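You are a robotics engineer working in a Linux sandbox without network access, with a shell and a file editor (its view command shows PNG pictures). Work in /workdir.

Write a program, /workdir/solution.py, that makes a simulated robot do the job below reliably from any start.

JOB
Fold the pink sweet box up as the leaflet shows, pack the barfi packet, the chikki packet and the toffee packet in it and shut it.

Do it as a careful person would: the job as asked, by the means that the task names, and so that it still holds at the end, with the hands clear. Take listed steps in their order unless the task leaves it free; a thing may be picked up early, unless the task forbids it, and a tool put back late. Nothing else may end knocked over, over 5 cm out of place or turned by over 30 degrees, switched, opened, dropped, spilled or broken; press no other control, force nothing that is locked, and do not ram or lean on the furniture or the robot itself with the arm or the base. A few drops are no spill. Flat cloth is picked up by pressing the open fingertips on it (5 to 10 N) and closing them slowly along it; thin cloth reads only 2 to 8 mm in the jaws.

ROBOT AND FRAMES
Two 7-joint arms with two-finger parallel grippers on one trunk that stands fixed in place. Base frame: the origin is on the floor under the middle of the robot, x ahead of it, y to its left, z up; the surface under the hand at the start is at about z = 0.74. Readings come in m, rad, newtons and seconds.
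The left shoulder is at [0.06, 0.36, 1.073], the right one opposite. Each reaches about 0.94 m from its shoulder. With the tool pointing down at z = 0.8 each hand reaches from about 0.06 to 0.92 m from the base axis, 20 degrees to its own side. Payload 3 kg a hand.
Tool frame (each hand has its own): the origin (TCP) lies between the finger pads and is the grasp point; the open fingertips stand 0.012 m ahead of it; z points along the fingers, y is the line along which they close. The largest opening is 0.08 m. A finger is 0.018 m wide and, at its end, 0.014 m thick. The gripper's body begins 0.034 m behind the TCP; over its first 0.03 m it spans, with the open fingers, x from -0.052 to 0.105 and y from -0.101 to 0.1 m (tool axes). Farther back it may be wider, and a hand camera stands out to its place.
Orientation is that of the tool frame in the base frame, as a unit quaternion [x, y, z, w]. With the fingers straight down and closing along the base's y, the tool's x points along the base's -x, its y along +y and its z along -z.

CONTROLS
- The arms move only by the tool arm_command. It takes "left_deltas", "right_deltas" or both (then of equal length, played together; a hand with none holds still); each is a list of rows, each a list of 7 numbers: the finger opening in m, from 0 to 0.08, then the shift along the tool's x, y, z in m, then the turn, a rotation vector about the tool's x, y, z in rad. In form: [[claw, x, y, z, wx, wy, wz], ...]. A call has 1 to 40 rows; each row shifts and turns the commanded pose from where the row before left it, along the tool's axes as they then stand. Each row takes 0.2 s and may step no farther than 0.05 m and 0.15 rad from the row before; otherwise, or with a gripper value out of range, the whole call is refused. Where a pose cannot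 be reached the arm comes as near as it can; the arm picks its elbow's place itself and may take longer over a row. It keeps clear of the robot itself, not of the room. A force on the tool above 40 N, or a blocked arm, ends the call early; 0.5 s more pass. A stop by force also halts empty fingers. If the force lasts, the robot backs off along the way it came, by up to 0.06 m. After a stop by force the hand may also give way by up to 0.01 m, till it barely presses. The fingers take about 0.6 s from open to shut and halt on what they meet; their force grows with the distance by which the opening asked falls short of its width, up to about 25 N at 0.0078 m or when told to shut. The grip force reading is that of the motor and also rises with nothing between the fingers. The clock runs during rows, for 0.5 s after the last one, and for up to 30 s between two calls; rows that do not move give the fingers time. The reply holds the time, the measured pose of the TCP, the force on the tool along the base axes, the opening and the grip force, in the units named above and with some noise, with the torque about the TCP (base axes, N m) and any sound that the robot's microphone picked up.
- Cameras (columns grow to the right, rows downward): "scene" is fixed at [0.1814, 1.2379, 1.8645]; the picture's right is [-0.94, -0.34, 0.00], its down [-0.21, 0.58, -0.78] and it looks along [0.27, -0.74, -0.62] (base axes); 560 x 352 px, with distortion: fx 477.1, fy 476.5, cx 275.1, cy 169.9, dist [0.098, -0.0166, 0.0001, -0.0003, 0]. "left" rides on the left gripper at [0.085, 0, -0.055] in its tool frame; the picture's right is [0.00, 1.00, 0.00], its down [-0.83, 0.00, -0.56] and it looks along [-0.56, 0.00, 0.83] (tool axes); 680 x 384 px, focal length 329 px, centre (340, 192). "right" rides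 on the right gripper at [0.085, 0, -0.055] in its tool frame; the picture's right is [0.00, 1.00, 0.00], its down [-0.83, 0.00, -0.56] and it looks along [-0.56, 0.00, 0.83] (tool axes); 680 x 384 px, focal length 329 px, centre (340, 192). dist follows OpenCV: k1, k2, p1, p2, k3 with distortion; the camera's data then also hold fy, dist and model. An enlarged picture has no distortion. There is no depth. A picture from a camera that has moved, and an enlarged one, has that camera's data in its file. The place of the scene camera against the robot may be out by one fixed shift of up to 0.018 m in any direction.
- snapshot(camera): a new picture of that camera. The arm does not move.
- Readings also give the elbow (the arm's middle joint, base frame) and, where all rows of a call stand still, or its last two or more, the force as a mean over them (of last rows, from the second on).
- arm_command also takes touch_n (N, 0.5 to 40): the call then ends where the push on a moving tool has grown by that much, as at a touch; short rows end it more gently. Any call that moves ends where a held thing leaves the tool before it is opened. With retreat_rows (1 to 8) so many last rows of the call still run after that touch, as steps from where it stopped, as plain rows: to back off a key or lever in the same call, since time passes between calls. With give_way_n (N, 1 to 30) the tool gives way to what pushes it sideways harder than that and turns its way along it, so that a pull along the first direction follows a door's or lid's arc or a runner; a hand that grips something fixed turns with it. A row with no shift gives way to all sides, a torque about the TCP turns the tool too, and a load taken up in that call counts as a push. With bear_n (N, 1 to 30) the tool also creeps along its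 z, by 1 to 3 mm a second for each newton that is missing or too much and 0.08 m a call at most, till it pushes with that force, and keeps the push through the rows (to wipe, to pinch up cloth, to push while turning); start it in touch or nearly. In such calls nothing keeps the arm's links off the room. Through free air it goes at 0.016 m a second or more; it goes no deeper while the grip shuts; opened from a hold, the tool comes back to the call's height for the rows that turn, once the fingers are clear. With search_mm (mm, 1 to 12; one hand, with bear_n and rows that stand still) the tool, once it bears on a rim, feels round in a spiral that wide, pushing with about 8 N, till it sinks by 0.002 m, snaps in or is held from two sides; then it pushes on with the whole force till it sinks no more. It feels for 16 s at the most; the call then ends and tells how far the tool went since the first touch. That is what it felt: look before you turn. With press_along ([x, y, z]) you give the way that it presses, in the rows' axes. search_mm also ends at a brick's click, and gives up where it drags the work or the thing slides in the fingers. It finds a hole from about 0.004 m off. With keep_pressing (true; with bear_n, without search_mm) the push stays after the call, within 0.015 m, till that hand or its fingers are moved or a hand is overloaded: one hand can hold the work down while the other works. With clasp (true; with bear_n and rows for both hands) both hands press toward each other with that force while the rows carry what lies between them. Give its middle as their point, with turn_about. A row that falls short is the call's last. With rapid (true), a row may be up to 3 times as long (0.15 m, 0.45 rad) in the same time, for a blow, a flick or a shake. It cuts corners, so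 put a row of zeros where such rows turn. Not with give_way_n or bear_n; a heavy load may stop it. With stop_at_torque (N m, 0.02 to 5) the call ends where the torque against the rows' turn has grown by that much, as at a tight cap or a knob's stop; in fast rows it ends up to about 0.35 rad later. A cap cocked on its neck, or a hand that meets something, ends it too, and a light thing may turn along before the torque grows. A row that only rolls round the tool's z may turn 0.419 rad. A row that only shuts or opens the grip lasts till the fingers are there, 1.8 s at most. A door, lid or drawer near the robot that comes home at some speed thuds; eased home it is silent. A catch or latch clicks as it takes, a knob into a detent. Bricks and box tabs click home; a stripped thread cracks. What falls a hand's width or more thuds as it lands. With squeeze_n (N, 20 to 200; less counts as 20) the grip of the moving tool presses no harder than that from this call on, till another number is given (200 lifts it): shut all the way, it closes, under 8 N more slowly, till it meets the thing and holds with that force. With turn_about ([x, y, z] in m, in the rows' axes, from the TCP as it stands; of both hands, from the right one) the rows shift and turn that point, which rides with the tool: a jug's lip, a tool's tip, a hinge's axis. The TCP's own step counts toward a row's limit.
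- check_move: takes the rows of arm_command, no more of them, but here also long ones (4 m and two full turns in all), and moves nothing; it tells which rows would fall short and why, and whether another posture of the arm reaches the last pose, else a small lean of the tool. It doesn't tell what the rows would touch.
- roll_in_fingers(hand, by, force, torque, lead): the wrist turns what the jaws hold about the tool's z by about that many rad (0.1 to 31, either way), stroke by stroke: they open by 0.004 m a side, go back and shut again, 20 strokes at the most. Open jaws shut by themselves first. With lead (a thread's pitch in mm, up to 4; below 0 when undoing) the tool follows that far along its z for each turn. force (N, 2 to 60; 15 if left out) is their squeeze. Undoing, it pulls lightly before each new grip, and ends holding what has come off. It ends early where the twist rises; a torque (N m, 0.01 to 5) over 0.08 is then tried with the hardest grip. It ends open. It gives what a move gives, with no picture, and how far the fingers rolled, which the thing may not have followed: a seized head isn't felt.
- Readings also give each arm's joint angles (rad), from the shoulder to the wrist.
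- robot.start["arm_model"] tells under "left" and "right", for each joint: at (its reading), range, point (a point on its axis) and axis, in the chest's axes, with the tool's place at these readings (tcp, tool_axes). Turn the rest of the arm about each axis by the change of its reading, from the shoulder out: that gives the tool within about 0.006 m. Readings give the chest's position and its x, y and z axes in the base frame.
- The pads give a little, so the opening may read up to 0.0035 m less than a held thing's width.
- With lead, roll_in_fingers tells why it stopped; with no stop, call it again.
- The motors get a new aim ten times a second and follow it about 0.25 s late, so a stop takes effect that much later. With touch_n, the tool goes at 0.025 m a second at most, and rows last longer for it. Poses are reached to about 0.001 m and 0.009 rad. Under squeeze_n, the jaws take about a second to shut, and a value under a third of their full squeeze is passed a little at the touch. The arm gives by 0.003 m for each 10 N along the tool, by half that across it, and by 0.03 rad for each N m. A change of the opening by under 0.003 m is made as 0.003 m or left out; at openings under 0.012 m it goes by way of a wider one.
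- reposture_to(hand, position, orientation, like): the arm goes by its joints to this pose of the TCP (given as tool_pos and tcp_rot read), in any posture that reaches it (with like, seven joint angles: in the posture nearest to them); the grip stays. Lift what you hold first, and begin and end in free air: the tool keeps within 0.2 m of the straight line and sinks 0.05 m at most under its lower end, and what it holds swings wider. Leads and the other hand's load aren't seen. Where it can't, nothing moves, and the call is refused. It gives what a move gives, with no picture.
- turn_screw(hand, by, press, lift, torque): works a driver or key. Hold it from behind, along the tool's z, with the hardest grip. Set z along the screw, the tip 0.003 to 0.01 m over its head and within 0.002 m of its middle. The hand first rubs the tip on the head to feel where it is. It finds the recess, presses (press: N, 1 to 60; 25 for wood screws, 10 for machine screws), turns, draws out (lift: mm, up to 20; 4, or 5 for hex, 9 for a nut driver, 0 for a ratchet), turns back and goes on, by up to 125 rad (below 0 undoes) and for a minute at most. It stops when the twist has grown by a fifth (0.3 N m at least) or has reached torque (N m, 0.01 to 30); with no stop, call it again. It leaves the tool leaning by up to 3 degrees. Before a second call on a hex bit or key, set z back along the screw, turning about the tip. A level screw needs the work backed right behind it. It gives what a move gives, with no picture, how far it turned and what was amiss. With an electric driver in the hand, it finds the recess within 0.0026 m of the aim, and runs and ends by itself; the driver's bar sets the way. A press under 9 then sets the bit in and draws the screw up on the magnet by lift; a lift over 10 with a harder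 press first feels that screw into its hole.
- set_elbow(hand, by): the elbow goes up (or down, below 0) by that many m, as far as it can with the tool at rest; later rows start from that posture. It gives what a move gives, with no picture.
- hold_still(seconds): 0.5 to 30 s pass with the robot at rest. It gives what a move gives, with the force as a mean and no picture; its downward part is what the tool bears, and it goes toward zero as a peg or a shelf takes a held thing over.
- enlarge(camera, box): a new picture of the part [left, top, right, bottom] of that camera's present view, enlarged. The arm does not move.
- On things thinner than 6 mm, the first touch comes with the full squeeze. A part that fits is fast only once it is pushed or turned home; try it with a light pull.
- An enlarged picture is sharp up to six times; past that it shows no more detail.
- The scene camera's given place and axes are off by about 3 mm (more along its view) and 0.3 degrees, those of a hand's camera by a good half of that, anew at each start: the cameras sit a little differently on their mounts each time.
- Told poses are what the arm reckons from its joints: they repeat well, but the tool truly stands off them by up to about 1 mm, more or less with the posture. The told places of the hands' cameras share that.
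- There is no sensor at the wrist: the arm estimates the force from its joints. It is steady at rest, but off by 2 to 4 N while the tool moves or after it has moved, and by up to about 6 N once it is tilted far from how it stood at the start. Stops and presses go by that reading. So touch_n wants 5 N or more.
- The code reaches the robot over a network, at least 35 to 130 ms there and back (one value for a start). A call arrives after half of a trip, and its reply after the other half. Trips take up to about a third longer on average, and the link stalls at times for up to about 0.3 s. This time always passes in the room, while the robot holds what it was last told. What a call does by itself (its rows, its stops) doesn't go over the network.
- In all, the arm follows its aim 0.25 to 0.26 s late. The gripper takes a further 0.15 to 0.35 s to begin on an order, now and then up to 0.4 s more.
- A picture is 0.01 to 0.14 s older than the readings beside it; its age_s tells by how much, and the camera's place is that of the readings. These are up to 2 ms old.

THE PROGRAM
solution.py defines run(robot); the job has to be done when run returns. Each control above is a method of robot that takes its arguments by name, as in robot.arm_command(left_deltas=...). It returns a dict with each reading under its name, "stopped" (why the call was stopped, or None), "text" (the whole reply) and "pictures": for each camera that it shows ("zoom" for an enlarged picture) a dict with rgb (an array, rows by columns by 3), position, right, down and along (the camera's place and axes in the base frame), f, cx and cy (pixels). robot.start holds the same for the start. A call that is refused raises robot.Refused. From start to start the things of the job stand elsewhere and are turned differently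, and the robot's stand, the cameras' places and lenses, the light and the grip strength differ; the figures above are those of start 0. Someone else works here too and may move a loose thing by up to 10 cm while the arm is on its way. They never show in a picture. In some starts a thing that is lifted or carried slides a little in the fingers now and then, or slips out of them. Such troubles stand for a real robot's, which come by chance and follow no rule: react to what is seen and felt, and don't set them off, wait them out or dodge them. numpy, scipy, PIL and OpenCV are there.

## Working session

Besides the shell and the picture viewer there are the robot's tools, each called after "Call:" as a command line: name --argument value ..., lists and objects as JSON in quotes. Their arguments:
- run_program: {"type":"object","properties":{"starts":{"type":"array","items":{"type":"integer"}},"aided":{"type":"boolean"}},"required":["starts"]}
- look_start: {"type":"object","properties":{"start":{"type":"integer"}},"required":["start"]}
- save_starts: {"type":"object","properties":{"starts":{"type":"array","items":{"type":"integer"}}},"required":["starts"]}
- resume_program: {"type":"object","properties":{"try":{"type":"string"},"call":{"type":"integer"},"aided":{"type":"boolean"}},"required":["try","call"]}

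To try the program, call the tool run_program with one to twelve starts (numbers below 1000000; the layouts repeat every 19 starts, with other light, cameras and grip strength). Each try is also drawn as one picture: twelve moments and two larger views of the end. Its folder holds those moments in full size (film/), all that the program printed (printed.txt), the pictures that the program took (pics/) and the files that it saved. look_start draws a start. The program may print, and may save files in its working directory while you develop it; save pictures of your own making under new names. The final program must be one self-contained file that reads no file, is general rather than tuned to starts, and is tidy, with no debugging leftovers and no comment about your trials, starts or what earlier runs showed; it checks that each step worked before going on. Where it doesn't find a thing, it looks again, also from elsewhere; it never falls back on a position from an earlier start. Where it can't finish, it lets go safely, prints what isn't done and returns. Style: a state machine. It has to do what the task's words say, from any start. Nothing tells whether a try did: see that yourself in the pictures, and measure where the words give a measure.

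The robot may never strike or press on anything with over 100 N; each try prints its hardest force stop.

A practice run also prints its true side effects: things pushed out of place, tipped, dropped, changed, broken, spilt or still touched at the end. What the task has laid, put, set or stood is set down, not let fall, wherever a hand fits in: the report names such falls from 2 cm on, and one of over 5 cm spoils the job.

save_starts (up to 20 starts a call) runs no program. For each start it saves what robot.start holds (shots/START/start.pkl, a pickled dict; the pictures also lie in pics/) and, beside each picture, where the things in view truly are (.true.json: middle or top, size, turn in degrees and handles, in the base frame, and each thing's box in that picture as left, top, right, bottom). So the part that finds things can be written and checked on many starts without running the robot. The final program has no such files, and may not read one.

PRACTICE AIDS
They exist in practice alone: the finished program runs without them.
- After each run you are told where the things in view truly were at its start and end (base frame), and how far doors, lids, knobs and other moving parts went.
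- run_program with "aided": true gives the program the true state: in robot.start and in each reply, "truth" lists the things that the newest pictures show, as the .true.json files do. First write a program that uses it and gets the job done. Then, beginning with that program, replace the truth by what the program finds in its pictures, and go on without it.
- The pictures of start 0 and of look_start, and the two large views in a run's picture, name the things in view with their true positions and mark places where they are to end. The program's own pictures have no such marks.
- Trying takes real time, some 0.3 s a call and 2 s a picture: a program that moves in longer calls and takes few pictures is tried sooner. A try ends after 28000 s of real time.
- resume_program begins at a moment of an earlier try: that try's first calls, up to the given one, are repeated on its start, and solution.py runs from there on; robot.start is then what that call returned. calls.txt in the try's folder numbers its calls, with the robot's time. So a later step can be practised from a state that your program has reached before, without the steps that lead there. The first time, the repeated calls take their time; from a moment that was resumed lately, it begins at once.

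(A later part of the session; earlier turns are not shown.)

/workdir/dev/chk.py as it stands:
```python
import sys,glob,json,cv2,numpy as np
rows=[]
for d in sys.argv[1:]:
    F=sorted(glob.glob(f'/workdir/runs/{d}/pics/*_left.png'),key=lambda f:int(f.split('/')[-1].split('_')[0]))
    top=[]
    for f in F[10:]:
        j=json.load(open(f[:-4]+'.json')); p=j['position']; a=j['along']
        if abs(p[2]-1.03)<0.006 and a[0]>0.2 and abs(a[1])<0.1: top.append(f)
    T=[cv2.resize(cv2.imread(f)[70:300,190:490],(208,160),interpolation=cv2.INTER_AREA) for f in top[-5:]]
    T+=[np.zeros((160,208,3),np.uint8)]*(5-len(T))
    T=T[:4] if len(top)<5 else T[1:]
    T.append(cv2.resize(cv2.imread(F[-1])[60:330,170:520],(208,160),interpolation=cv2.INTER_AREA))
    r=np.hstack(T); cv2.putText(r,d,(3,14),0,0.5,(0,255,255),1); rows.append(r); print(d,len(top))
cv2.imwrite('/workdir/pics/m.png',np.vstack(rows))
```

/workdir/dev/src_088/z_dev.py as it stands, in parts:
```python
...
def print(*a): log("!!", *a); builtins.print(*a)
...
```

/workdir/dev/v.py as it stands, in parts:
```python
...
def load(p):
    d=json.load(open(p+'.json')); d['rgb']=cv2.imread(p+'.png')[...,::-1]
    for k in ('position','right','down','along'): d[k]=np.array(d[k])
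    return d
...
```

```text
truly, parts that move: pink sweet box left front ear turns from 90 (shut) to 0 (open) degrees: -0 at the start, -6.7 to 149.2 on the way, 89.5 at the end; pink sweet box front wall turns from 90 (shut) to 0 (open) degrees: -0 at the start, -0 to 139.7 on the way, 89.3 at the end; pink sweet box left outer wall turns from 90 (shut) to 0 (open) degrees: -0 at the start, -0 to 90.4 on the way, 89.6 at the end; pink sweet box left wall top turns from 90 (shut) to 0 (open) degrees: 0 at the start, 0 to 99.1 on the way, 89.6 at the end; pink sweet box right inner wall turns from 90 (shut) to 0 (open) degrees: 0 at the start, 0 to 109.7 on the way, 90.6 at the end; pink sweet box left inner wall turns from 90 (shut) to 0 (open) degrees: 0 at the start, 0 to 104.5 on the way, 89.8 at the end; pink sweet box right wall top turns from 90 (shut) to 0 (open) degrees: 0 at the start, -0.2 to 99.3 on the way, 88.8 at the end; pink sweet box left back ear turns from 90 (shut) to 0 (open) degrees: 0 at the start, -26 to 147.8 on the way, 89.5 at the end
The box is packed and shut.

start 313: the program ran to its end; ended at 942 s after 569 calls; force stops 0; side effects: none; picture: runs/088_start313/film.png
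truly, at the start (base frame, m): pink sweet box middle [0.506, 0.162, 0.741], turned -46.0 degrees; barfi packet middle [0.426, -0.218, 0.758], turned -147.0 degrees; pink sweet box inside top [0.509, 0.165, 0.743], turned -46.0 degrees; chikki packet middle [0.472, -0.29, 0.758], turned -147.0 degrees; toffee packet middle [0.518, -0.361, 0.758], turned -147.0 degrees; sweets board middle [0.472, -0.29, 0.745], turned -147.0 degrees; pink sweet box front wall middle [0.442, 0.1, 0.741], turned to 0.0 degrees (shut 90.0, open 0.0); pink sweet box right front ear middle [0.522, 0.019, 0.741], turned to -0.0 degrees (shut 90.0, open 0.0); pink sweet box right outer wall middle [0.596, 0.069, 0.741], turned to -0.0 degrees (shut 90.0, open 0.0); pink sweet box right wall top middle [0.623, 0.041, 0.741], turned to 0.0 degrees (shut 90.0, open 0.0); pink sweet box back wall middle [0.571, 0.224, 0.741], turned to -0.0 degrees (shut 90.0, open 0.0); pink sweet box right back ear middle [0.649, 0.141, 0.741], turned to 0.0 degrees (shut 90.0, open 0.0); pink sweet box right inner wall middle [0.649, 0.013, 0.741], turned to 0.0 degrees (shut 90.0, open 0.0); pink sweet box left front ear middle [0.364, 0.183, 0.741], turned to -0.0 degrees (shut 90.0, open 0.0); pink sweet box left outer wall middle [0.417, 0.255, 0.741], turned to -0.0 degrees (shut 90.0, open 0.0); pink sweet box left back ear middle [0.491, 0.305, 0.741], turned to 0.0 degrees (shut 90.0, open 0.0)
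truly, at the end (base frame, m): pink sweet box right wall top middle [0.535, 0.071, 0.813], turned to 89.3 degrees (shut 90.0, open 0.0); pink sweet box left wall top middle [0.524, 0.251, 0.813], turned to 89.5 degrees (shut 90.0, open 0.0); pink sweet box right lid wing middle [0.536, 0.08, 0.786], turned to 90.2 degrees (shut 90.0, open 0.0); pink sweet box right outer wall middle [0.535, 0.068, 0.777], turned to 89.6 degrees (shut 90.0, open 0.0); pink sweet box left lid wing middle [0.526, 0.244, 0.786], turned to 89.1 degrees (shut 90.0, open 0.0); pink sweet box right inner wall middle [0.535, 0.075, 0.778], turned to 90.1 degrees (shut 90.0, open 0.0); pink sweet box left outer wall middle [0.524, 0.255, 0.777], turned to 89.6 degrees (shut 90.0, open 0.0); pink sweet box left inner wall middle [0.525, 0.248, 0.778], turned to 89.9 degrees (shut 90.0, open 0.0); pink sweet box lid middle [0.53, 0.161, 0.812], turned to 89.3 degrees (shut 90.0, open 0.0); pink sweet box tuck flap middle [0.478, 0.158, 0.78], turned to 90.3 degrees (shut 90.0, open 0.0); pink sweet box back wall middle [0.583, 0.165, 0.777], turned to 91.0 degrees (shut 90.0, open 0.0); pink sweet box front wall middle [0.475, 0.158, 0.777], turned to 89.3 degrees (shut 90.0, open 0.0); sweet box leaflet middle [0.84, 0.029, 0.873], turned -99.0 degrees; sweets board middle [0.472, -0.29, 0.745], turned -147.0 degrees
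truly, parts that move: pink sweet box front wall turns from 90 (shut) to 0 (open) degrees: 0 at the start, 0 to 140.7 on the way, 89.3 at the end; pink sweet box right front ear turns from 90 (shut) to 0 (open) degrees: -0 at the start, -8.8 to 146.5 on the way, 89.5 at the end; pink sweet box right outer wall turns from 90 (shut) to 0 (open) degrees: -0 at the start, -0.1 to 90.4 on the way, 89.6 at the end; pink sweet box right wall top turns from 90 (shut) to 0 (open) degrees: 0 at the start, -0.3 to 99.4 on the way, 89.3 at the end; pink sweet box back wall turns from 90 (shut) to 0 (open) degrees: -0 at the start, -0 to 148.8 on the way, 91 at the end; pink sweet box right back ear turns from 90 (shut) to 0 (open) degrees: 0 at the start, -29.7 to 147.6 on the way, 89.5 at the end; pink sweet box right inner wall turns from 90 (shut) to 0 (open) degrees: 0 at the start, 0 to 104.6 on the way, 90.1 at the end; pink sweet box left front ear turns from 90 (shut) to 0 (open) degrees: -0 at the start, -8.8 to 146.2 on the way, 89.5 at the end
The box is packed and shut.

start 314: the program ran to its end; ended at 980 s after 597 calls; force stops 1, the hardest at 40 N; side effects: none; picture: runs/088_start314/film.png
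truly, at the start (base frame, m): pink sweet box middle [0.525, 0.171, 0.741], turned -88.0 degrees; barfi packet middle [0.546, -0.349, 0.758], turned -38.0 degrees; pink sweet box inside top [0.529, 0.172, 0.743], turned -88.0 degrees; chikki packet middle [0.598, -0.281, 0.758], turned -38.0 degrees; toffee packet middle [0.65, -0.214, 0.758], turned -38.0 degrees; pink sweet box back wall middle [0.614, 0.175, 0.741], turned to -0.0 degrees (shut 90.0, open 0.0); pink sweet box lid middle [0.702, 0.178, 0.741], turned to -0.0 degrees (shut 90.0, open 0.0); pink sweet box right back ear middle [0.617, 0.061, 0.741], turned to 0.0 degrees (shut 90.0, open 0.0); pink sweet box right lid wing middle [0.705, 0.069, 0.741], turned to 0.0 degrees (shut 90.0, open 0.0); sweets board middle [0.598, -0.281, 0.745], turned -38.0 degrees; pink sweet box tuck flap middle [0.786, 0.18, 0.741], turned to -0.0 degrees (shut 90.0, open 0.0); pink sweet box right outer wall middle [0.529, 0.042, 0.741], turned to -0.0 degrees (shut 90.0, open 0.0); pink sweet box left back ear middle [0.609, 0.288, 0.741], turned to 0.0 degrees (shut 90.0, open 0.0); pink sweet box left lid wing middle [0.698, 0.286, 0.741], turned to 0.0 degrees (shut 90.0, open 0.0); pink sweet box right wall top middle [0.53, 0.004, 0.741], turned to 0.0 degrees (shut 90.0, open 0.0); pink sweet box right inner wall middle [0.532, -0.035, 0.741], turned to 0.0 degrees (shut 90.0, open 0.0)
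truly, at the end (base frame, m): pink sweet box right wall top middle [0.547, 0.071, 0.813], turned to 89.8 degrees (shut 90.0, open 0.0); pink sweet box left wall top middle [0.541, 0.252, 0.813], turned to 89.1 degrees (shut 90.0, open 0.0); pink sweet box right lid wing middle [0.549, 0.08, 0.785], turned to 90.2 degrees (shut 90.0, open 0.0); pink sweet box right outer wall middle [0.547, 0.068, 0.777], turned to 89.6 degrees (shut 90.0, open 0.0); pink sweet box left lid wing middle [0.543, 0.243, 0.785], turned to 90.3 degrees (shut 90.0, open 0.0); pink sweet box left outer wall middle [0.541, 0.255, 0.777], turned to 89.6 degrees (shut 90.0, open 0.0); pink sweet box right inner wall middle [0.547, 0.075, 0.778], turned to 89.7 degrees (shut 90.0, open 0.0); pink sweet box left inner wall middle [0.541, 0.248, 0.778], turned to 90.4 degrees (shut 90.0, open 0.0); pink sweet box lid middle [0.545, 0.161, 0.811], turned to 90.5 degrees (shut 90.0, open 0.0); pink sweet box back wall middle [0.598, 0.163, 0.777], turned to 91.0 degrees (shut 90.0, open 0.0); pink sweet box tuck flap middle [0.493, 0.16, 0.778], turned to 89.1 degrees (shut 90.0, open 0.0); pink sweet box front wall middle [0.49, 0.16, 0.777], turned to 89.4 degrees (shut 90.0, open 0.0); sweets board middle [0.598, -0.281, 0.745], turned -38.0 degrees; sweet box leaflet middle [0.945, 0.022, 0.873], turned -90.0 degrees
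truly, parts that move: pink sweet box back wall turns from 90 (shut) to 0 (open) degrees: -0 at the start, -0 to 148.2 on the way, 91 at the end; pink sweet box lid turns from 90 (shut) to 0 (open) degrees: -0 at the start, -107.3 to 90.5 on the way, 90.5 at the end; pink sweet box right back ear turns from 90 (shut) to 0 (open) degrees: 0 at the start, -27.8 to 145 on the way, 89.5 at the end; pink sweet box right lid wing turns from 90 (shut) to 0 (open) degrees: 0 at the start, -1.6 to 153.6 on the way, 90.2 at the end; pink sweet box tuck flap turns from 90 (shut) to 0 (open) degrees: -0 at the start, -1.2 to 130.1 on the way, 89.1 at the end; pink sweet box right outer wall turns from 90 (shut) to 0 (open) degrees: -0 at the start, -0.2 to 90.4 on the way, 89.6 at the end; pink sweet box left back ear turns from 90 (shut) to 0 (open) degrees: 0 at the start, -27.8 to 147.5 on the way, 89.5 at the end; pink sweet box left lid wing turns from 90 (shut) to 0 (open) degrees: 0 at the start, -1.4 to 153.7 on the way, 90.3 at the end
tuck the flap in: a move was stopped: stopped in row 1 (right hand): the force on the tool passed its limit at 40 N (the readings are from after the stop); the commanded pose is now the measured one
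The box is packed and shut.

start 315: the program ran to its end; ended at 914 s after 583 calls; force stops 0; side effects: none; picture: runs/088_start315/film.png
truly, at the start (base frame, m): pink sweet box middle [0.427, 0.113, 0.741], turned -72.0 degrees; barfi packet middle [0.688, -0.272, 0.758], turned 96.0 degrees; pink sweet box inside top [0.431, 0.114, 0.743], turned -72.0 degrees; chikki packet middle [0.603, -0.281, 0.758], turned 96.0 degrees; toffee packet middle [0.518, -0.29, 0.758], turned 96.0 degrees; pink sweet box back wall middle [0.512, 0.141, 0.741], turned to -0.0 degrees (shut 90.0, open 0.0); pink sweet box right back ear middle [0.547, 0.032, 0.741], turned to 0.0 degrees (shut 90.0, open 0.0); pink sweet box lid middle [0.595, 0.169, 0.741], turned to -0.0 degrees (shut 90.0, open 0.0); pink sweet box left back ear middle [0.474, 0.249, 0.741], turned to 0.0 degrees (shut 90.0, open 0.0); pink sweet box right lid wing middle [0.629, 0.066, 0.741], turned to 0.0 degrees (shut 90.0, open 0.0); pink sweet box right outer wall middle [0.468, -0.01, 0.741], turned to -0.0 degrees (shut 90.0, open 0.0); sweets board middle [0.603, -0.281, 0.745], turned 96.0 degrees; pink sweet box left lid wing middle [0.561, 0.271, 0.741], turned to 0.0 degrees (shut 90.0, open 0.0); pink sweet box left outer wall middle [0.386, 0.235, 0.741], turned to -0.0 degrees (shut 90.0, open 0.0); pink sweet box front wall middle [0.342, 0.084, 0.741], turned to 0.0 degrees (shut 90.0, open 0.0); pink sweet box right wall top middle [0.48, -0.047, 0.741], turned to 0.0 degrees (shut 90.0, open 0.0)
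truly, at the end (base frame, m): pink sweet box left wall top middle [0.524, 0.254, 0.813], turned to 89.2 degrees (shut 90.0, open 0.0); pink sweet box right wall top middle [0.533, 0.074, 0.813], turned to 89.1 degrees (shut 90.0, open 0.0); pink sweet box left lid wing middle [0.526, 0.246, 0.785], turned to 89.7 degrees (shut 90.0, open 0.0); pink sweet box right lid wing middle [0.534, 0.081, 0.785], turned to 89.2 degrees (shut 90.0, open 0.0); pink sweet box left outer wall middle [0.524, 0.257, 0.777], turned to 89.6 degrees (shut 90.0, open 0.0); pink sweet box right outer wall middle [0.533, 0.07, 0.777], turned to 89.6 degrees (shut 90.0, open 0.0); pink sweet box left inner wall middle [0.525, 0.25, 0.778], turned to 90.2 degrees (shut 90.0, open 0.0); pink sweet box right inner wall middle [0.533, 0.077, 0.778], turned to 90.3 degrees (shut 90.0, open 0.0); pink sweet box lid middle [0.529, 0.164, 0.811], turned to 90.8 degrees (shut 90.0, open 0.0); pink sweet box back wall middle [0.582, 0.166, 0.777], turned to 91.0 degrees (shut 90.0, open 0.0); pink sweet box tuck flap middle [0.477, 0.161, 0.777], turned to 88.9 degrees (shut 90.0, open 0.0); pink sweet box front wall middle [0.474, 0.161, 0.777], turned to 89.3 degrees (shut 90.0, open 0.0); sweets board middle [0.603, -0.281, 0.745], turned 96.0 degrees; sweet box leaflet middle [0.844, 0.064, 0.873], turned -105.0 degrees
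truly, parts that move: pink sweet box back wall turns from 90 (shut) to 0 (open) degrees: -0 at the start, -0 to 149.3 on the way, 91 at the end; pink sweet box right back ear turns from 90 (shut) to 0 (open) degrees: 0 at the start, -31.6 to 146.9 on the way, 89.5 at the end; pink sweet box lid turns from 90 (shut) to 0 (open) degrees: -0 at the start, -107.1 to 90.8 on the way, 90.8 at the end; pink sweet box left back ear turns from 90 (shut) to 0 (open) degrees: 0 at the start, -31.6 to 148 on the way, 89.5 at the end; pink sweet box right lid wing turns from 90 (shut) to 0 (open) degrees: 0 at the start, -1.5 to 153.9 on the way, 89.2 at the end; pink sweet box right outer wall turns from 90 (shut) to 0 (open) degrees: -0 at the start, -0.1 to 90.4 on the way, 89.6 at the end; pink sweet box left lid wing turns from 90 (shut) to 0 (open) degrees: 0 at the start, -1.4 to 152.7 on the way, 89.7 at the end; pink sweet box left outer wall turns from 90 (shut) to 0 (open) degrees: -0 at the start, -0 to 90.3 on the way, 89.6 at the end
The box is packed and shut.

start 316: the program ran to its end; ended at 1000 s after 623 calls; force stops 0; side effects: none; picture: runs/088_start316/film.png
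truly, at the start (base frame, m): pink sweet box middle [0.421, 0.148, 0.741], turned -83.0 degrees; barfi packet middle [0.682, -0.28, 0.758], turned 98.0 degrees; pink sweet box inside top [0.425, 0.148, 0.743], turned -83.0 degrees; chikki packet middle [0.598, -0.291, 0.758], turned 98.0 degrees; toffee packet middle [0.513, -0.302, 0.758], turned 98.0 degrees; pink sweet box lid middle [0.597, 0.17, 0.741], turned to -0.0 degrees (shut 90.0, open 0.0); pink sweet box back wall middle [0.51, 0.159, 0.741], turned to -0.0 degrees (shut 90.0, open 0.0); sweets board middle [0.598, -0.291, 0.745], turned 98.0 degrees; pink sweet box right lid wing middle [0.61, 0.063, 0.741], turned to 0.0 degrees (shut 90.0, open 0.0); pink sweet box right back ear middle [0.523, 0.046, 0.741], turned to 0.0 degrees (shut 90.0, open 0.0); pink sweet box tuck flap middle [0.681, 0.181, 0.741], turned to -0.0 degrees (shut 90.0, open 0.0); pink sweet box left lid wing middle [0.583, 0.277, 0.741], turned to 0.0 degrees (shut 90.0, open 0.0); pink sweet box left back ear middle [0.494, 0.272, 0.741], turned to 0.0 degrees (shut 90.0, open 0.0); pink sweet box right outer wall middle [0.437, 0.02, 0.741], turned to -0.0 degrees (shut 90.0, open 0.0); pink sweet box left outer wall middle [0.405, 0.276, 0.741], turned to -0.0 degrees (shut 90.0, open 0.0); pink sweet box right wall top middle [0.442, -0.019, 0.741], turned to 0.0 degrees (shut 90.0, open 0.0)
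truly, at the end (base frame, m): pink sweet box right wall top middle [0.555, 0.069, 0.813], turned to 89.8 degrees (shut 90.0, open 0.0); pink sweet box left wall top middle [0.536, 0.249, 0.813], turned to 89.5 degrees (shut 90.0, open 0.0); pink sweet box right lid wing middle [0.556, 0.078, 0.784], turned to 89.5 degrees (shut 90.0, open 0.0); pink sweet box right outer wall middle [0.556, 0.066, 0.777], turned to 89.6 degrees (shut 90.0, open 0.0); pink sweet box right inner wall middle [0.555, 0.073, 0.778], turned to 89.6 degrees (shut 90.0, open 0.0); pink sweet box left lid wing middle [0.538, 0.241, 0.784], turned to 90.0 degrees (shut 90.0, open 0.0); pink sweet box left outer wall middle [0.535, 0.252, 0.777], turned to 89.6 degrees (shut 90.0, open 0.0); pink sweet box left inner wall middle [0.536, 0.245, 0.778], turned to 89.9 degrees (shut 90.0, open 0.0); pink sweet box lid middle [0.546, 0.159, 0.811], turned to 90.9 degrees (shut 90.0, open 0.0); pink sweet box tuck flap middle [0.494, 0.154, 0.777], turned to 88.8 degrees (shut 90.0, open 0.0); pink sweet box back wall middle [0.598, 0.165, 0.777], turned to 91.0 degrees (shut 90.0, open 0.0); pink sweet box front wall middle [0.491, 0.153, 0.777], turned to 89.3 degrees (shut 90.0, open 0.0); sweets board middle [0.598, -0.291, 0.745], turned 98.0 degrees; sweet box leaflet middle [0.894, 0.102, 0.873], turned -93.0 degrees
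truly, parts that move: pink sweet box lid turns from 90 (shut) to 0 (open) degrees: -0 at the start, -106 to 90.9 on the way, 90.9 at the end; pink sweet box back wall turns from 90 (shut) to 0 (open) degrees: -0 at the start, -0 to 148.5 on the way, 91 at the end; pink sweet box right lid wing turns from 90 (shut) to 0 (open) degrees: 0 at the start, -1.5 to 154.8 on the way, 89.5 at the end; pink sweet box right back ear turns from 90 (shut) to 0 (open) degrees: 0 at the start, -28.5 to 147.1 on the way, 89.5 at the end; pink sweet box tuck flap turns from 90 (shut) to 0 (open) degrees: -0 at the start, -1.4 to 129.5 on the way, 88.8 at the end; pink sweet box left lid wing turns from 90 (shut) to 0 (open) degrees: 0 at the start, -1.5 to 153.1 on the way, 90 at the end; pink sweet box left back ear turns from 90 (shut) to 0 (open) degrees: 0 at the start, -28.5 to 145.9 on the way, 89.5 at the end; pink sweet box right outer wall turns from 90 (shut) to 0 (open) degrees: -0 at the start, -0.1 to 90.4 on the way, 89.6 at the end
pack the barfi packet: a move was stopped: stopped in row 9 (right hand): the held thing left the tool; the commanded pose is now the measured one
pack the toffee packet: the toffee packet has been moved
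The box is packed and shut.

start 317: the program ran to its end; ended at 948 s after 572 calls; force stops 1, the hardest at 40 N; side effects: none; picture: runs/088_start317/film.png
truly, at the start (base frame, m): pink sweet box middle [0.431, 0.059, 0.741], turned -72.0 degrees; barfi packet middle [0.515, -0.452, 0.758], turned -55.0 degrees; pink sweet box inside top [0.435, 0.06, 0.743], turned -72.0 degrees; chikki packet middle [0.585, -0.404, 0.758], turned -55.0 degrees; toffee packet middle [0.655, -0.355, 0.758], turned -55.0 degrees; pink sweet box right lid wing middle [0.633, 0.011, 0.741], turned to 0.0 degrees (shut 90.0, open 0.0); pink sweet box right back ear middle [0.551, -0.022, 0.741], turned to 0.0 degrees (shut 90.0, open 0.0); pink sweet box back wall middle [0.516, 0.087, 0.741], turned to -0.0 degrees (shut 90.0, open 0.0); pink sweet box lid middle [0.6, 0.114, 0.741], turned to -0.0 degrees (shut 90.0, open 0.0); pink sweet box tuck flap middle [0.68, 0.141, 0.741], turned to -0.0 degrees (shut 90.0, open 0.0); pink sweet box right outer wall middle [0.472, -0.064, 0.741], turned to -0.0 degrees (shut 90.0, open 0.0); pink sweet box right wall top middle [0.484, -0.101, 0.741], turned to 0.0 degrees (shut 90.0, open 0.0); pink sweet box left lid wing middle [0.565, 0.217, 0.741], turned to 0.0 degrees (shut 90.0, open 0.0); pink sweet box left back ear middle [0.479, 0.195, 0.741], turned to 0.0 degrees (shut 90.0, open 0.0); sweet box leaflet middle [0.842, -0.02, 0.873], turned -90.0 degrees; pink sweet box right inner wall middle [0.496, -0.137, 0.741], turned to 0.0 degrees (shut 90.0, open 0.0)
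truly, at the end (base frame, m): pink sweet box right wall top middle [0.531, 0.079, 0.813], turned to 88.8 degrees (shut 90.0, open 0.0); pink sweet box left wall top middle [0.516, 0.259, 0.813], turned to 89.9 degrees (shut 90.0, open 0.0); pink sweet box right lid wing middle [0.533, 0.087, 0.784], turned to 89.8 degrees (shut 90.0, open 0.0); pink sweet box right outer wall middle [0.532, 0.076, 0.777], turned to 89.6 degrees (shut 90.0, open 0.0); pink sweet box left lid wing middle [0.519, 0.25, 0.784], turned to 91.4 degrees (shut 90.0, open 0.0); pink sweet box left outer wall middle [0.516, 0.262, 0.777], turned to 89.6 degrees (shut 90.0, open 0.0); pink sweet box right inner wall middle [0.531, 0.083, 0.778], turned to 90.6 degrees (shut 90.0, open 0.0); pink sweet box left inner wall middle [0.517, 0.255, 0.778], turned to 89.5 degrees (shut 90.0, open 0.0); pink sweet box lid middle [0.524, 0.169, 0.81], turned to 91.5 degrees (shut 90.0, open 0.0); pink sweet box back wall middle [0.577, 0.173, 0.777], turned to 91.0 degrees (shut 90.0, open 0.0); pink sweet box front wall middle [0.47, 0.164, 0.777], turned to 89.3 degrees (shut 90.0, open 0.0); pink sweet box tuck flap middle [0.473, 0.165, 0.776], turned to 88.1 degrees (shut 90.0, open 0.0); sweet box leaflet middle [0.842, -0.02, 0.873], turned -90.0 degrees; sweets board middle [0.585, -0.404, 0.745], turned -55.0 degrees
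truly, parts that move: pink sweet box right lid wing turns from 90 (shut) to 0 (open) degrees: 0 at the start, -1.5 to 152.8 on the way, 89.8 at the end; pink sweet box right back ear turns from 90 (shut) to 0 (open) degrees: 0 at the start, -27.9 to 145.8 on the way, 89.5 at the end; pink sweet box back wall turns from 90 (shut) to 0 (open) degrees: -0 at the start, -0 to 148.4 on the way, 91 at the end; pink sweet box lid turns from 90 (shut) to 0 (open) degrees: -0 at the start, -106.1 to 91.5 on the way, 91.5 at the end; pink sweet box tuck flap turns from 90 (shut) to 0 (open) degrees: -0 at the start, -0 to 129.6 on the way, 88.1 at the end; pink sweet box right outer wall turns from 90 (shut) to 0 (open) degrees: -0 at the start, -0 to 90.4 on the way, 89.6 at the end; pink sweet box right wall top turns from 90 (shut) to 0 (open) degrees: 0 at the start, -0.3 to 90 on the way, 88.8 at the end; pink sweet box left lid wing turns from 90 (shut) to 0 (open) degrees: 0 at the start, -1.4 to 155.3 on the way, 91.4 at the end
The box is packed and shut.

start 318: the program ran to its end; ended at 902 s after 566 calls; force stops 0; side effects: none; picture: runs/088_start318/film.png
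truly, at the start (base frame, m): pink sweet box middle [0.603, 0.183, 0.741], turned -89.0 degrees; barfi packet middle [0.72, -0.184, 0.758], turned 156.0 degrees; pink sweet box inside top [0.607, 0.183, 0.743], turned -89.0 degrees; chikki packet middle [0.685, -0.261, 0.758], turned 156.0 degrees; toffee packet middle [0.65, -0.339, 0.758], turned 156.0 degrees; pink sweet box front wall middle [0.514, 0.181, 0.741], turned to 0.0 degrees (shut 90.0, open 0.0); pink sweet box back wall middle [0.693, 0.185, 0.741], turned to -0.0 degrees (shut 90.0, open 0.0); pink sweet box left outer wall middle [0.6, 0.312, 0.741], turned to -0.0 degrees (shut 90.0, open 0.0); pink sweet box left front ear middle [0.512, 0.295, 0.741], turned to -0.0 degrees (shut 90.0, open 0.0); pink sweet box left back ear middle [0.688, 0.299, 0.741], turned to 0.0 degrees (shut 90.0, open 0.0); pink sweet box left wall top middle [0.599, 0.351, 0.741], turned to 0.0 degrees (shut 90.0, open 0.0); pink sweet box right outer wall middle [0.606, 0.054, 0.741], turned to -0.0 degrees (shut 90.0, open 0.0); pink sweet box right front ear middle [0.518, 0.067, 0.741], turned to -0.0 degrees (shut 90.0, open 0.0); pink sweet box right back ear middle [0.694, 0.071, 0.741], turned to 0.0 degrees (shut 90.0, open 0.0); pink sweet box lid middle [0.78, 0.187, 0.741], turned to -0.0 degrees (shut 90.0, open 0.0); pink sweet box left inner wall middle [0.598, 0.389, 0.741], turned to 0.0 degrees (shut 90.0, open 0.0)
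truly, at the end (base frame, m): pink sweet box left wall top middle [0.542, 0.255, 0.813], turned to 88.9 degrees (shut 90.0, open 0.0); pink sweet box right wall top middle [0.56, 0.075, 0.813], turned to 89.6 degrees (shut 90.0, open 0.0); pink sweet box left lid wing middle [0.545, 0.246, 0.784], turned to 91.2 degrees (shut 90.0, open 0.0); pink sweet box left outer wall middle [0.542, 0.258, 0.777], turned to 89.6 degrees (shut 90.0, open 0.0); pink sweet box right lid wing middle [0.561, 0.083, 0.784], turned to 89.2 degrees (shut 90.0, open 0.0); pink sweet box right outer wall middle [0.56, 0.072, 0.777], turned to 89.6 degrees (shut 90.0, open 0.0); pink sweet box left inner wall middle [0.542, 0.251, 0.778], turned to 90.5 degrees (shut 90.0, open 0.0); pink sweet box right inner wall middle [0.56, 0.079, 0.778], turned to 89.9 degrees (shut 90.0, open 0.0); pink sweet box lid middle [0.551, 0.165, 0.81], turned to 91.5 degrees (shut 90.0, open 0.0); pink sweet box back wall middle [0.604, 0.17, 0.777], turned to 91.0 degrees (shut 90.0, open 0.0); pink sweet box front wall middle [0.497, 0.159, 0.777], turned to 89.3 degrees (shut 90.0, open 0.0); pink sweet box tuck flap middle [0.5, 0.16, 0.776], turned to 88.1 degrees (shut 90.0, open 0.0); sweets board middle [0.685, -0.261, 0.745], turned 156.0 degrees; sweet box leaflet middle [0.974, 0.007, 0.873], turned -100.0 degrees
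truly, parts that move: pink sweet box front wall turns from 90 (shut) to 0 (open) degrees: 0 at the start, 0 to 140.5 on the way, 89.3 at the end; pink sweet box back wall turns from 90 (shut) to 0 (open) degrees: -0 at the start, -0 to 148.3 on the way, 91 at the end; pink sweet box left outer wall turns from 90 (shut) to 0 (open) degrees: -0 at the start, -0 to 90.4 on the way, 89.6 at the end; pink sweet box left front ear turns from 90 (shut) to 0 (open) degrees: -0 at the start, -1 to 149.6 on the way, 89.5 at the end; pink sweet box left back ear turns from 90 (shut) to 0 (open) degrees: 0 at the start, -27.8 to 149.9 on the way, 89.5 at the end; pink sweet box left wall top turns from 90 (shut) to 0 (open) degrees: 0 at the start, 0 to 90.1 on the way, 88.9 at the end; pink sweet box right outer wall turns from 90 (shut) to 0 (open) degrees: -0 at the start, -0 to 90.4 on the way, 89.6 at the end; pink sweet box right front ear turns from 90 (shut) to 0 (open) degrees: -0 at the start, -8.3 to 145.8 on the way, 89.5 at the end
The box is packed and shut.

start 319: the program ran to its end; ended at 954 s after 579 calls; force stops 0; side effects: none; picture: runs/088_start319/film.png
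truly, at the start (base frame, m): pink sweet box middle [0.467, 0.102, 0.741], turned -76.0 degrees; barfi packet middle [0.707, -0.167, 0.758], turned 177.0 degrees; pink sweet box inside top [0.471, 0.103, 0.743], turned -76.0 degrees; chikki packet middle [0.702, -0.252, 0.758], turned 177.0 degrees; toffee packet middle [0.698, -0.337, 0.758], turned 177.0 degrees; pink sweet box back wall middle [0.554, 0.124, 0.741], turned to -0.0 degrees (shut 90.0, open 0.0); pink sweet box left back ear middle [0.525, 0.234, 0.741], turned to 0.0 degrees (shut 90.0, open 0.0); pink sweet box lid middle [0.639, 0.145, 0.741], turned to -0.0 degrees (shut 90.0, open 0.0); pink sweet box left lid wing middle [0.613, 0.25, 0.741], turned to 0.0 degrees (shut 90.0, open 0.0); pink sweet box right inner wall middle [0.517, -0.098, 0.741], turned to 0.0 degrees (shut 90.0, open 0.0); pink sweet box right wall top middle [0.508, -0.061, 0.741], turned to 0.0 degrees (shut 90.0, open 0.0); pink sweet box left outer wall middle [0.436, 0.227, 0.741], turned to -0.0 degrees (shut 90.0, open 0.0); pink sweet box tuck flap middle [0.721, 0.165, 0.741], turned to -0.0 degrees (shut 90.0, open 0.0); pink sweet box right back ear middle [0.58, 0.013, 0.741], turned to 0.0 degrees (shut 90.0, open 0.0); pink sweet box left wall top middle [0.426, 0.265, 0.741], turned to 0.0 degrees (shut 90.0, open 0.0); pink sweet box right lid wing middle [0.665, 0.04, 0.741], turned to 0.0 degrees (shut 90.0, open 0.0)
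truly, at the end (base frame, m): pink sweet box right wall top middle [0.551, 0.069, 0.813], turned to 89.8 degrees (shut 90.0, open 0.0); pink sweet box left wall top middle [0.54, 0.249, 0.813], turned to 89.6 degrees (shut 90.0, open 0.0); pink sweet box right outer wall middle [0.552, 0.066, 0.777], turned to 89.6 degrees (shut 90.0, open 0.0); pink sweet box right lid wing middle [0.553, 0.079, 0.784], turned to 93.0 degrees (shut 90.0, open 0.0); pink sweet box left outer wall middle [0.54, 0.253, 0.777], turned to 89.6 degrees (shut 90.0, open 0.0); pink sweet box left lid wing middle [0.542, 0.241, 0.784], turned to 91.5 degrees (shut 90.0, open 0.0); pink sweet box right inner wall middle [0.551, 0.073, 0.778], turned to 89.6 degrees (shut 90.0, open 0.0); pink sweet box left inner wall middle [0.54, 0.245, 0.778], turned to 89.9 degrees (shut 90.0, open 0.0); pink sweet box lid middle [0.546, 0.159, 0.81], turned to 91.5 degrees (shut 90.0, open 0.0); pink sweet box back wall middle [0.599, 0.163, 0.777], turned to 91.0 degrees (shut 90.0, open 0.0); pink sweet box front wall middle [0.491, 0.156, 0.777], turned to 89.3 degrees (shut 90.0, open 0.0); pink sweet box tuck flap middle [0.494, 0.156, 0.776], turned to 88.1 degrees (shut 90.0, open 0.0); sweets board middle [0.702, -0.252, 0.745], turned 177.0 degrees; sweet box leaflet middle [0.946, 0.094, 0.873], turned -96.0 degrees
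truly, parts that move: pink sweet box back wall turns from 90 (shut) to 0 (open) degrees: -0 at the start, -0 to 148.5 on the way, 91 at the end; pink sweet box left back ear turns from 90 (shut) to 0 (open) degrees: 0 at the start, -28.6 to 146.5 on the way, 89.5 at the end; pink sweet box lid turns from 90 (shut) to 0 (open) degrees: -0 at the start, -107.1 to 91.5 on the way, 91.5 at the end; pink sweet box left lid wing turns from 90 (shut) to 0 (open) degrees: 0 at the start, -1.2 to 155.6 on the way, 91.5 at the end; pink sweet box right inner wall turns from 90 (shut) to 0 (open) degrees: 0 at the start, 0 to 100.2 on the way, 89.6 at the end; pink sweet box right wall top turns from 90 (shut) to 0 (open) degrees: 0 at the start, -0.3 to 99.3 on the way, 89.8 at the end; pink sweet box left outer wall turns from 90 (shut) to 0 (open) degrees: -0 at the start, -0 to 90.4 on the way, 89.6 at the end; pink sweet box tuck flap turns from 90 (shut) to 0 (open) degrees: -0 at the start, -2 to 129.9 on the way, 88.1 at the end
The box is packed and shut.

start 320: the program ran to its end; ended at 912 s after 571 calls; force stops 0; side effects: none; picture: runs/088_start320/film.png
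truly, at the start (base frame, m): pink sweet box middle [0.422, 0.163, 0.741], turned -70.0 degrees; barfi packet middle [0.586, -0.14, 0.758], turned 177.0 degrees; pink sweet box inside top [0.426, 0.164, 0.743], turned -70.0 degrees; chikki packet middle [0.582, -0.225, 0.758], turned 177.0 degrees; toffee packet middle [0.578, -0.31, 0.758], turned 177.0 degrees; pink sweet box lid middle [0.589, 0.224, 0.741], turned to -0.0 degrees (shut 90.0, open 0.0); sweets board middle [0.582, -0.225, 0.745], turned 177.0 degrees; pink sweet box tuck flap middle [0.668, 0.252, 0.741], turned to -0.0 degrees (shut 90.0, open 0.0); pink sweet box left lid wing middle [0.551, 0.325, 0.741], turned to 0.0 degrees (shut 90.0, open 0.0); pink sweet box back wall middle [0.506, 0.194, 0.741], turned to -0.0 degrees (shut 90.0, open 0.0); pink sweet box left back ear middle [0.466, 0.3, 0.741], turned to 0.0 degrees (shut 90.0, open 0.0); pink sweet box right lid wing middle [0.625, 0.122, 0.741], turned to 0.0 degrees (shut 90.0, open 0.0); pink sweet box right back ear middle [0.544, 0.086, 0.741], turned to 0.0 degrees (shut 90.0, open 0.0); pink sweet box left outer wall middle [0.378, 0.284, 0.741], turned to -0.0 degrees (shut 90.0, open 0.0); pink sweet box left wall top middle [0.364, 0.321, 0.741], turned to 0.0 degrees (shut 90.0, open 0.0); pink sweet box right outer wall middle [0.466, 0.042, 0.741], turned to -0.0 degrees (shut 90.0, open 0.0)
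truly, at the end (base frame, m): pink sweet box right wall top middle [0.529, 0.076, 0.813], turned to 89.2 degrees (shut 90.0, open 0.0); pink sweet box left wall top middle [0.52, 0.256, 0.813], turned to 89.6 degrees (shut 90.0, open 0.0); pink sweet box right lid wing middle [0.53, 0.084, 0.785], turned to 89.9 degrees (shut 90.0, open 0.0); pink sweet box right outer wall middle [0.529, 0.073, 0.777], turned to 89.6 degrees (shut 90.0, open 0.0); pink sweet box left lid wing middle [0.521, 0.248, 0.785], turned to 90.1 degrees (shut 90.0, open 0.0); pink sweet box left outer wall middle [0.519, 0.26, 0.777], turned to 89.6 degrees (shut 90.0, open 0.0); pink sweet box right inner wall middle [0.529, 0.08, 0.778], turned to 90.2 degrees (shut 90.0, open 0.0); pink sweet box left inner wall middle [0.52, 0.252, 0.778], turned to 89.9 degrees (shut 90.0, open 0.0); pink sweet box lid middle [0.524, 0.166, 0.811], turned to 90.6 degrees (shut 90.0, open 0.0); pink sweet box back wall middle [0.578, 0.169, 0.777], turned to 91.0 degrees (shut 90.0, open 0.0); pink sweet box tuck flap middle [0.473, 0.163, 0.778], turned to 89.1 degrees (shut 90.0, open 0.0); pink sweet box front wall middle [0.47, 0.163, 0.777], turned to 89.3 degrees (shut 90.0, open 0.0); sweets board middle [0.582, -0.225, 0.745], turned 177.0 degrees; sweet box leaflet middle [0.839, 0.044, 0.873], turned -93.0 degrees
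truly, parts that move: pink sweet box lid turns from 90 (shut) to 0 (open) degrees: -0 at the start, -106.7 to 90.6 on the way, 90.6 at the end; pink sweet box tuck flap turns from 90 (shut) to 0 (open) degrees: -0 at the start, -1.1 to 129.5 on the way, 89.1 at the end; pink sweet box left lid wing turns from 90 (shut) to 0 (open) degrees: 0 at the start, -1.2 to 153.5 on the way, 90.1 at the end; pink sweet box back wall turns from 90 (shut) to 0 (open) degrees: -0 at the start, -0 to 148.4 on the way, 91 at the end; pink sweet box left back ear turns from 90 (shut) to 0 (open) degrees: 0 at the start, -28 to 147.3 on the way, 89.5 at the end; pink sweet box right lid wing turns from 90 (shut) to 0 (open) degrees: 0 at the start, -1.5 to 153 on the way, 89.9 at the end; pink sweet box right back ear turns from 90 (shut) to 0 (open) degrees: 0 at the start, -28 to 146.6 on the way, 89.5 at the end; pink sweet box left outer wall turns from 90 (shut) to 0 (open) degrees: -0 at the start, -0 to 90.4 on the way, 89.6 at the end
The box is packed and shut.

start 321: the program ran to its end; ended at 896 s after 547 calls; force stops 0; side effects: none; picture: runs/088_start321/film.png
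truly, at the start (base frame, m): pink sweet box middle [0.508, 0.132, 0.741], turned -109.0 degrees; barfi packet middle [0.49, -0.208, 0.758], turned -139.0 degrees; pink sweet box inside top [0.512, 0.131, 0.743], turned -109.0 degrees; chikki packet middle [0.545, -0.272, 0.758], turned -139.0 degrees; toffee packet middle [0.601, -0.336, 0.758], turned -139.0 degrees; pink sweet box left outer wall middle [0.549, 0.254, 0.741], turned to -0.0 degrees (shut 90.0, open 0.0); pink sweet box front wall middle [0.423, 0.16, 0.741], turned to 0.0 degrees (shut 90.0, open 0.0); pink sweet box back wall middle [0.593, 0.103, 0.741], turned to -0.0 degrees (shut 90.0, open 0.0); pink sweet box left front ear middle [0.461, 0.268, 0.741], turned to -0.0 degrees (shut 90.0, open 0.0); pink sweet box left back ear middle [0.628, 0.212, 0.741], turned to 0.0 degrees (shut 90.0, open 0.0); pink sweet box left wall top middle [0.561, 0.291, 0.741], turned to 0.0 degrees (shut 90.0, open 0.0); sweets board middle [0.545, -0.272, 0.745], turned -139.0 degrees; pink sweet box right outer wall middle [0.467, 0.01, 0.741], turned to -0.0 degrees (shut 90.0, open 0.0); pink sweet box left inner wall middle [0.573, 0.327, 0.741], turned to 0.0 degrees (shut 90.0, open 0.0); pink sweet box right back ear middle [0.555, -0.004, 0.741], turned to 0.0 degrees (shut 90.0, open 0.0); pink sweet box lid middle [0.676, 0.075, 0.741], turned to -0.0 degrees (shut 90.0, open 0.0)
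truly, at the end (base frame, m): pink sweet box right wall top middle [0.558, 0.078, 0.813], turned to 89.6 degrees (shut 90.0, open 0.0); pink sweet box left wall top middle [0.552, 0.258, 0.813], turned to 90.3 degrees (shut 90.0, open 0.0); pink sweet box right lid wing middle [0.559, 0.087, 0.785], turned to 91.6 degrees (shut 90.0, open 0.0); pink sweet box right outer wall middle [0.558, 0.074, 0.777], turned to 89.6 degrees (shut 90.0, open 0.0); pink sweet box left lid wing middle [0.553, 0.25, 0.785], turned to 90.2 degrees (shut 90.0, open 0.0); pink sweet box left outer wall middle [0.551, 0.261, 0.777], turned to 89.6 degrees (shut 90.0, open 0.0); pink sweet box right inner wall middle [0.558, 0.081, 0.778], turned to 89.9 degrees (shut 90.0, open 0.0); pink sweet box left inner wall middle [0.552, 0.254, 0.778], turned to 89.1 degrees (shut 90.0, open 0.0); pink sweet box lid middle [0.555, 0.168, 0.811], turned to 90.6 degrees (shut 90.0, open 0.0); pink sweet box back wall middle [0.608, 0.17, 0.777], turned to 91.0 degrees (shut 90.0, open 0.0); pink sweet box tuck flap middle [0.503, 0.166, 0.777], turned to 89.1 degrees (shut 90.0, open 0.0); pink sweet box front wall middle [0.5, 0.166, 0.777], turned to 89.3 degrees (shut 90.0, open 0.0); sweets board middle [0.545, -0.272, 0.745], turned -139.0 degrees; sweet box leaflet middle [0.929, -0.017, 0.873], turned -105.0 degrees
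truly, parts that move: pink sweet box left outer wall turns from 90 (shut) to 0 (open) degrees: -0 at the start, -0 to 90.2 on the way, 89.6 at the end; pink sweet box front wall turns from 90 (shut) to 0 (open) degrees: 0 at the start, 0 to 141.4 on the way, 89.3 at the end; pink sweet box back wall turns from 90 (shut) to 0 (open) degrees: -0 at the start, -0 to 147.5 on the way, 91 at the end; pink sweet box left front ear turns from 90 (shut) to 0 (open) degrees: -0 at the start, -10.2 to 147 on the way, 89.5 at the end; pink sweet box left back ear turns from 90 (shut) to 0 (open) degrees: 0 at the start, -26.6 to 147.6 on the way, 89.5 at the end; pink sweet box left wall top turns from 90 (shut) to 0 (open) degrees: 0 at the start, 0 to 99.1 on the way, 90.3 at the end; pink sweet box right outer wall turns from 90 (shut) to 0 (open) degrees: -0 at the start, -0.1 to 90.4 on the way, 89.6 at the end; pink sweet box left inner wall turns from 90 (shut) to 0 (open) degrees: 0 at the start, 0 to 99.6 on the way, 89.1 at the end
The box is packed and shut.
```

```bash
cd /workdir; cmp solution.py dev/final_088.py && cmp solution.py runs/088_start321/solution.py && echo same; python3 dev/chk.py 088_start31{0..9} 088_start32{0,1}; grep -H . runs/088_start3*/printed.txt | cut -c1-190
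```

```text
same
088_start310 3
088_start311 3
088_start312 3
088_start313 3
088_start314 5
088_start315 3
088_start316 5
088_start317 3
088_start318 3
088_start319 4
088_start320 3
088_start321 3
runs/088_start310/printed.txt:The box is packed and shut.
runs/088_start311/printed.txt:The box is packed and shut.
runs/088_start312/printed.txt:The box is packed and shut.
runs/088_start313/printed.txt:The box is packed and shut.
runs/088_start314/printed.txt:tuck the flap in: a move was stopped: stopped in row 1 (right hand): the force on the tool passed its limit at 40 N (the readings are from after the stop); the 
runs/088_start314/printed.txt:The box is packed and shut.
runs/088_start315/printed.txt:The box is packed and shut.
runs/088_start316/printed.txt:pack the barfi packet: a move was stopped: stopped in row 9 (right hand): the held thing left the tool; the commanded pose is now the measured one
runs/088_start316/printed.txt:pack the toffee packet: the toffee packet has been moved
runs/088_start316/printed.txt:The box is packed and shut.
runs/088_start317/printed.txt:The box is packed and shut.
runs/088_start318/printed.txt:The box is packed and shut.
runs/088_start319/printed.txt:The box is packed and shut.
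runs/088_start320/printed.txt:The box is packed and shut.
runs/088_start321/printed.txt:The box is packed and shut.
```

View /workdir/pics/m.png

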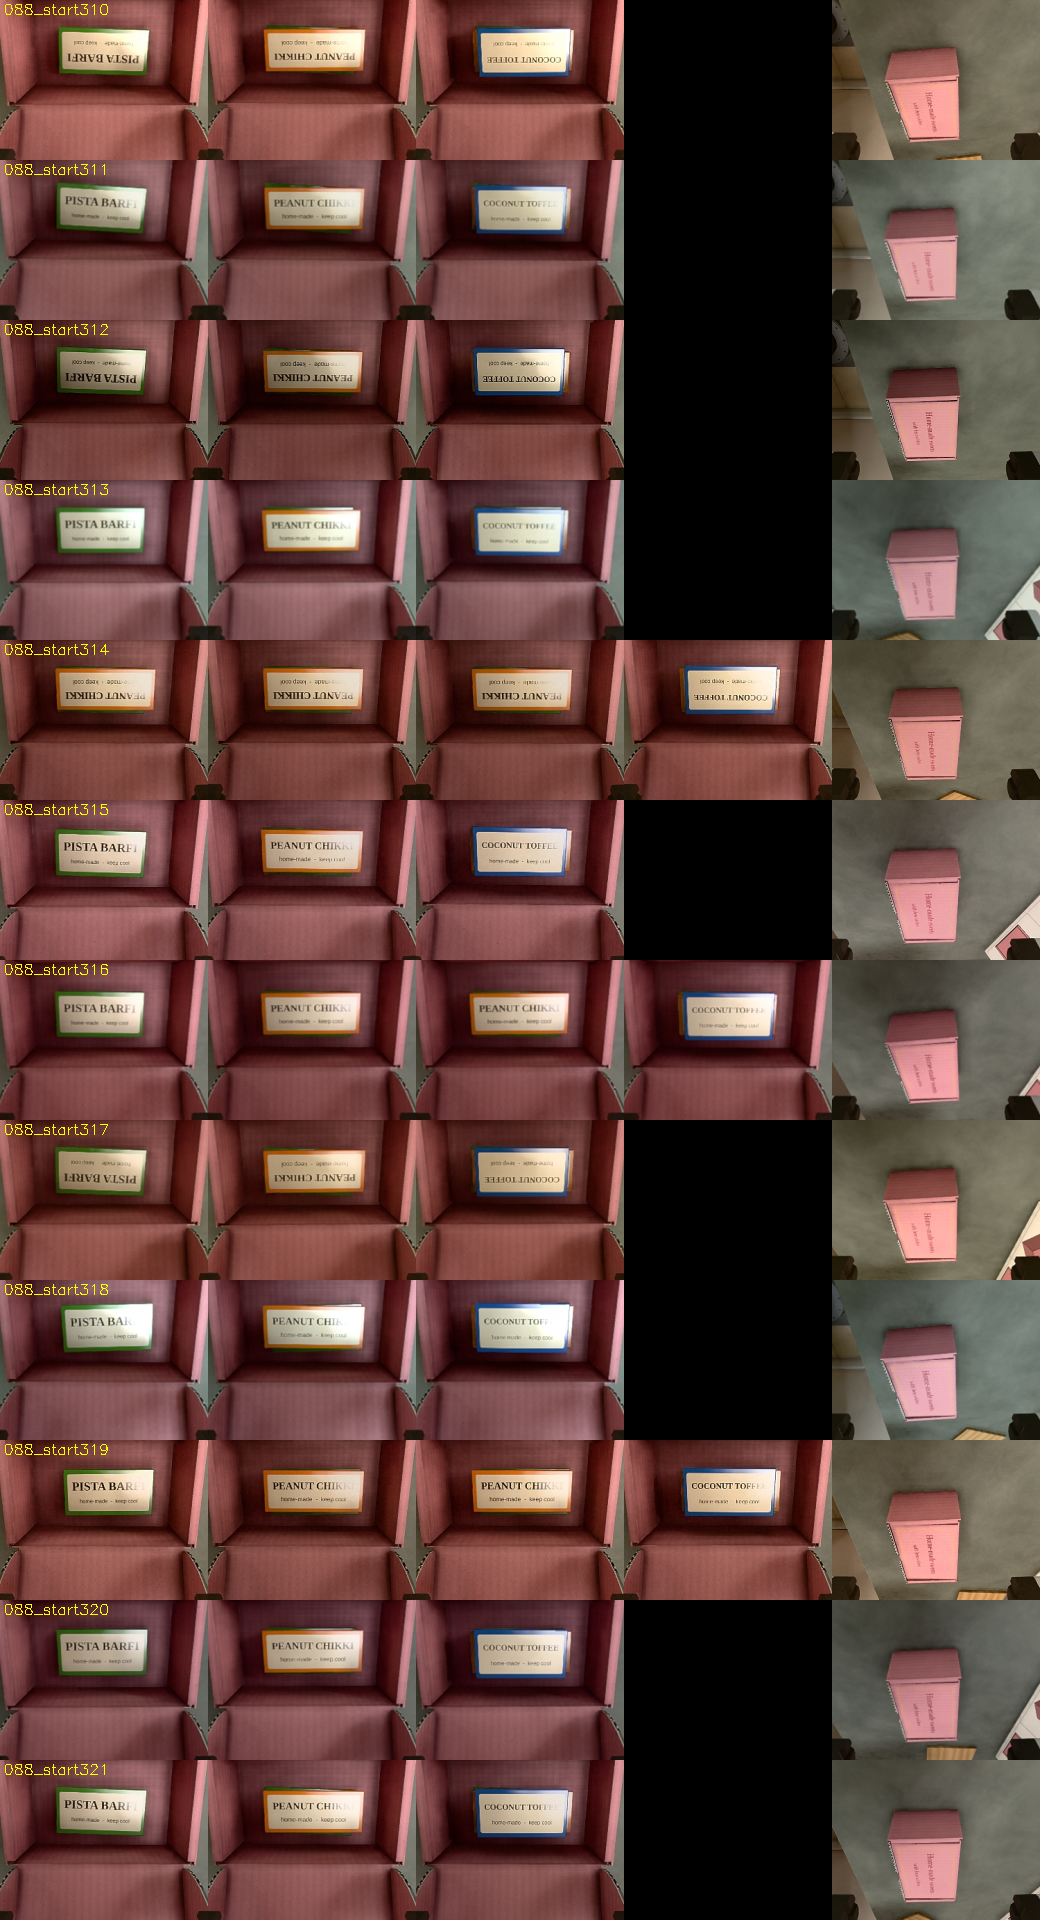

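```bash
cd /workdir; python3 - <<'P'
import glob,json,cv2,numpy as np
for d in ('088_start314','088_start319'):
    F=sorted(glob.glob(f'runs/{d}/pics/*.png'),key=lambda f:int(f.split('/')[-1].split('_')[0]))
    top=[i for i,f in enumerate(F) if i>10 and f.endswith('left.png') and abs((j:=json.load(open(f[:-4]+'.json')))['position'][2]-1.03)<0.006 and j['along'][0]>0.2 and abs(j['along'][1])<0.1]
    G=F[top[0]:top[-1]+1]
    T=[]
    for f in G:
        im=cv2.resize(cv2.imread(f),(340,192),interpolation=cv2.INTER_AREA); cv2.putText(im,f.split('/')[-1][:-4],(3,14),0,0.5,(0,255,255),1); T.append(im)
    T+=[np.zeros_like(T[0])]*(-len(T)%5)
    cv2.imwrite(f'pics/{d}_pack.png',np.vstack([np.hstack(T[i:i+5]) for i in range(0,len(T),5)]))
    print(d,[F[i].split('/')[-1] for i in top],len(G))
    print(' '.join(l.split()[0]+':'+l.split()[1]+':'+l.split()[3][:4] for l in open(f'runs/{d}/calls.txt') if 'arm_command' not in l and int(l.split()[0])>440))
P
```

```text
088_start314 ['517_left.png', '545_left.png', '555_left.png', '566_left.png', '594_left.png'] 17
443:708.6:snap 445:710.8:snap 447:712.5:snap 455:725.1:snap 460:734.3:hold 463:744.5:repo 465:745.4:snap 467:748.9:snap 470:753.9:snap 472:756.4:snap 474:758.0:snap 482:770.5:snap 487:780.0:hold 490:785.6:repo 492:786.5:snap 494:790.0:snap 502:808.8:snap 504:812.3:snap 512:832.6:snap 514:836.1:snap 517:842.8:snap 519:845.0:snap 521:846.8:snap 529:859.1:snap 534:870.6:hold 537:876.5:repo 539:877.4:snap 541:880.9:snap 543:884.2:snap 546:893.0:repo 549:896.5:snap 560:910.8:snap 565:916.8:snap 570:923.4:snap 579:946.9:hold 583:952.3:snap 585:954.1:snap 588:968.1:hold 592:973.4:snap
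088_start319 ['523_left.png', '551_left.png', '562_left.png', '590_left.png'] 15
441:703.9:snap 449:715.1:snap 451:718.1:snap 453:720.8:snap 461:734.9:snap 466:746.0:hold 469:756.5:repo 471:757.4:snap 473:761.0:snap 476:766.8:snap 478:769.0:snap 480:770.7:snap 488:785.0:snap 493:794.6:hold 496:800.6:repo 498:801.5:snap 500:805.0:snap 508:823.4:snap 510:826.9:snap 513:834.1:snap 515:836.4:snap 517:838.1:snap 525:851.5:snap 530:861.0:hold 533:868.4:repo 535:869.2:snap 537:873.6:snap 539:876.9:snap 542:885.3:repo 545:888.5:snap 552:896.7:snap 561:920.1:hold 565:926.1:snap 567:928.5:snap 570:942.5:hold 574:947.8:snap
```

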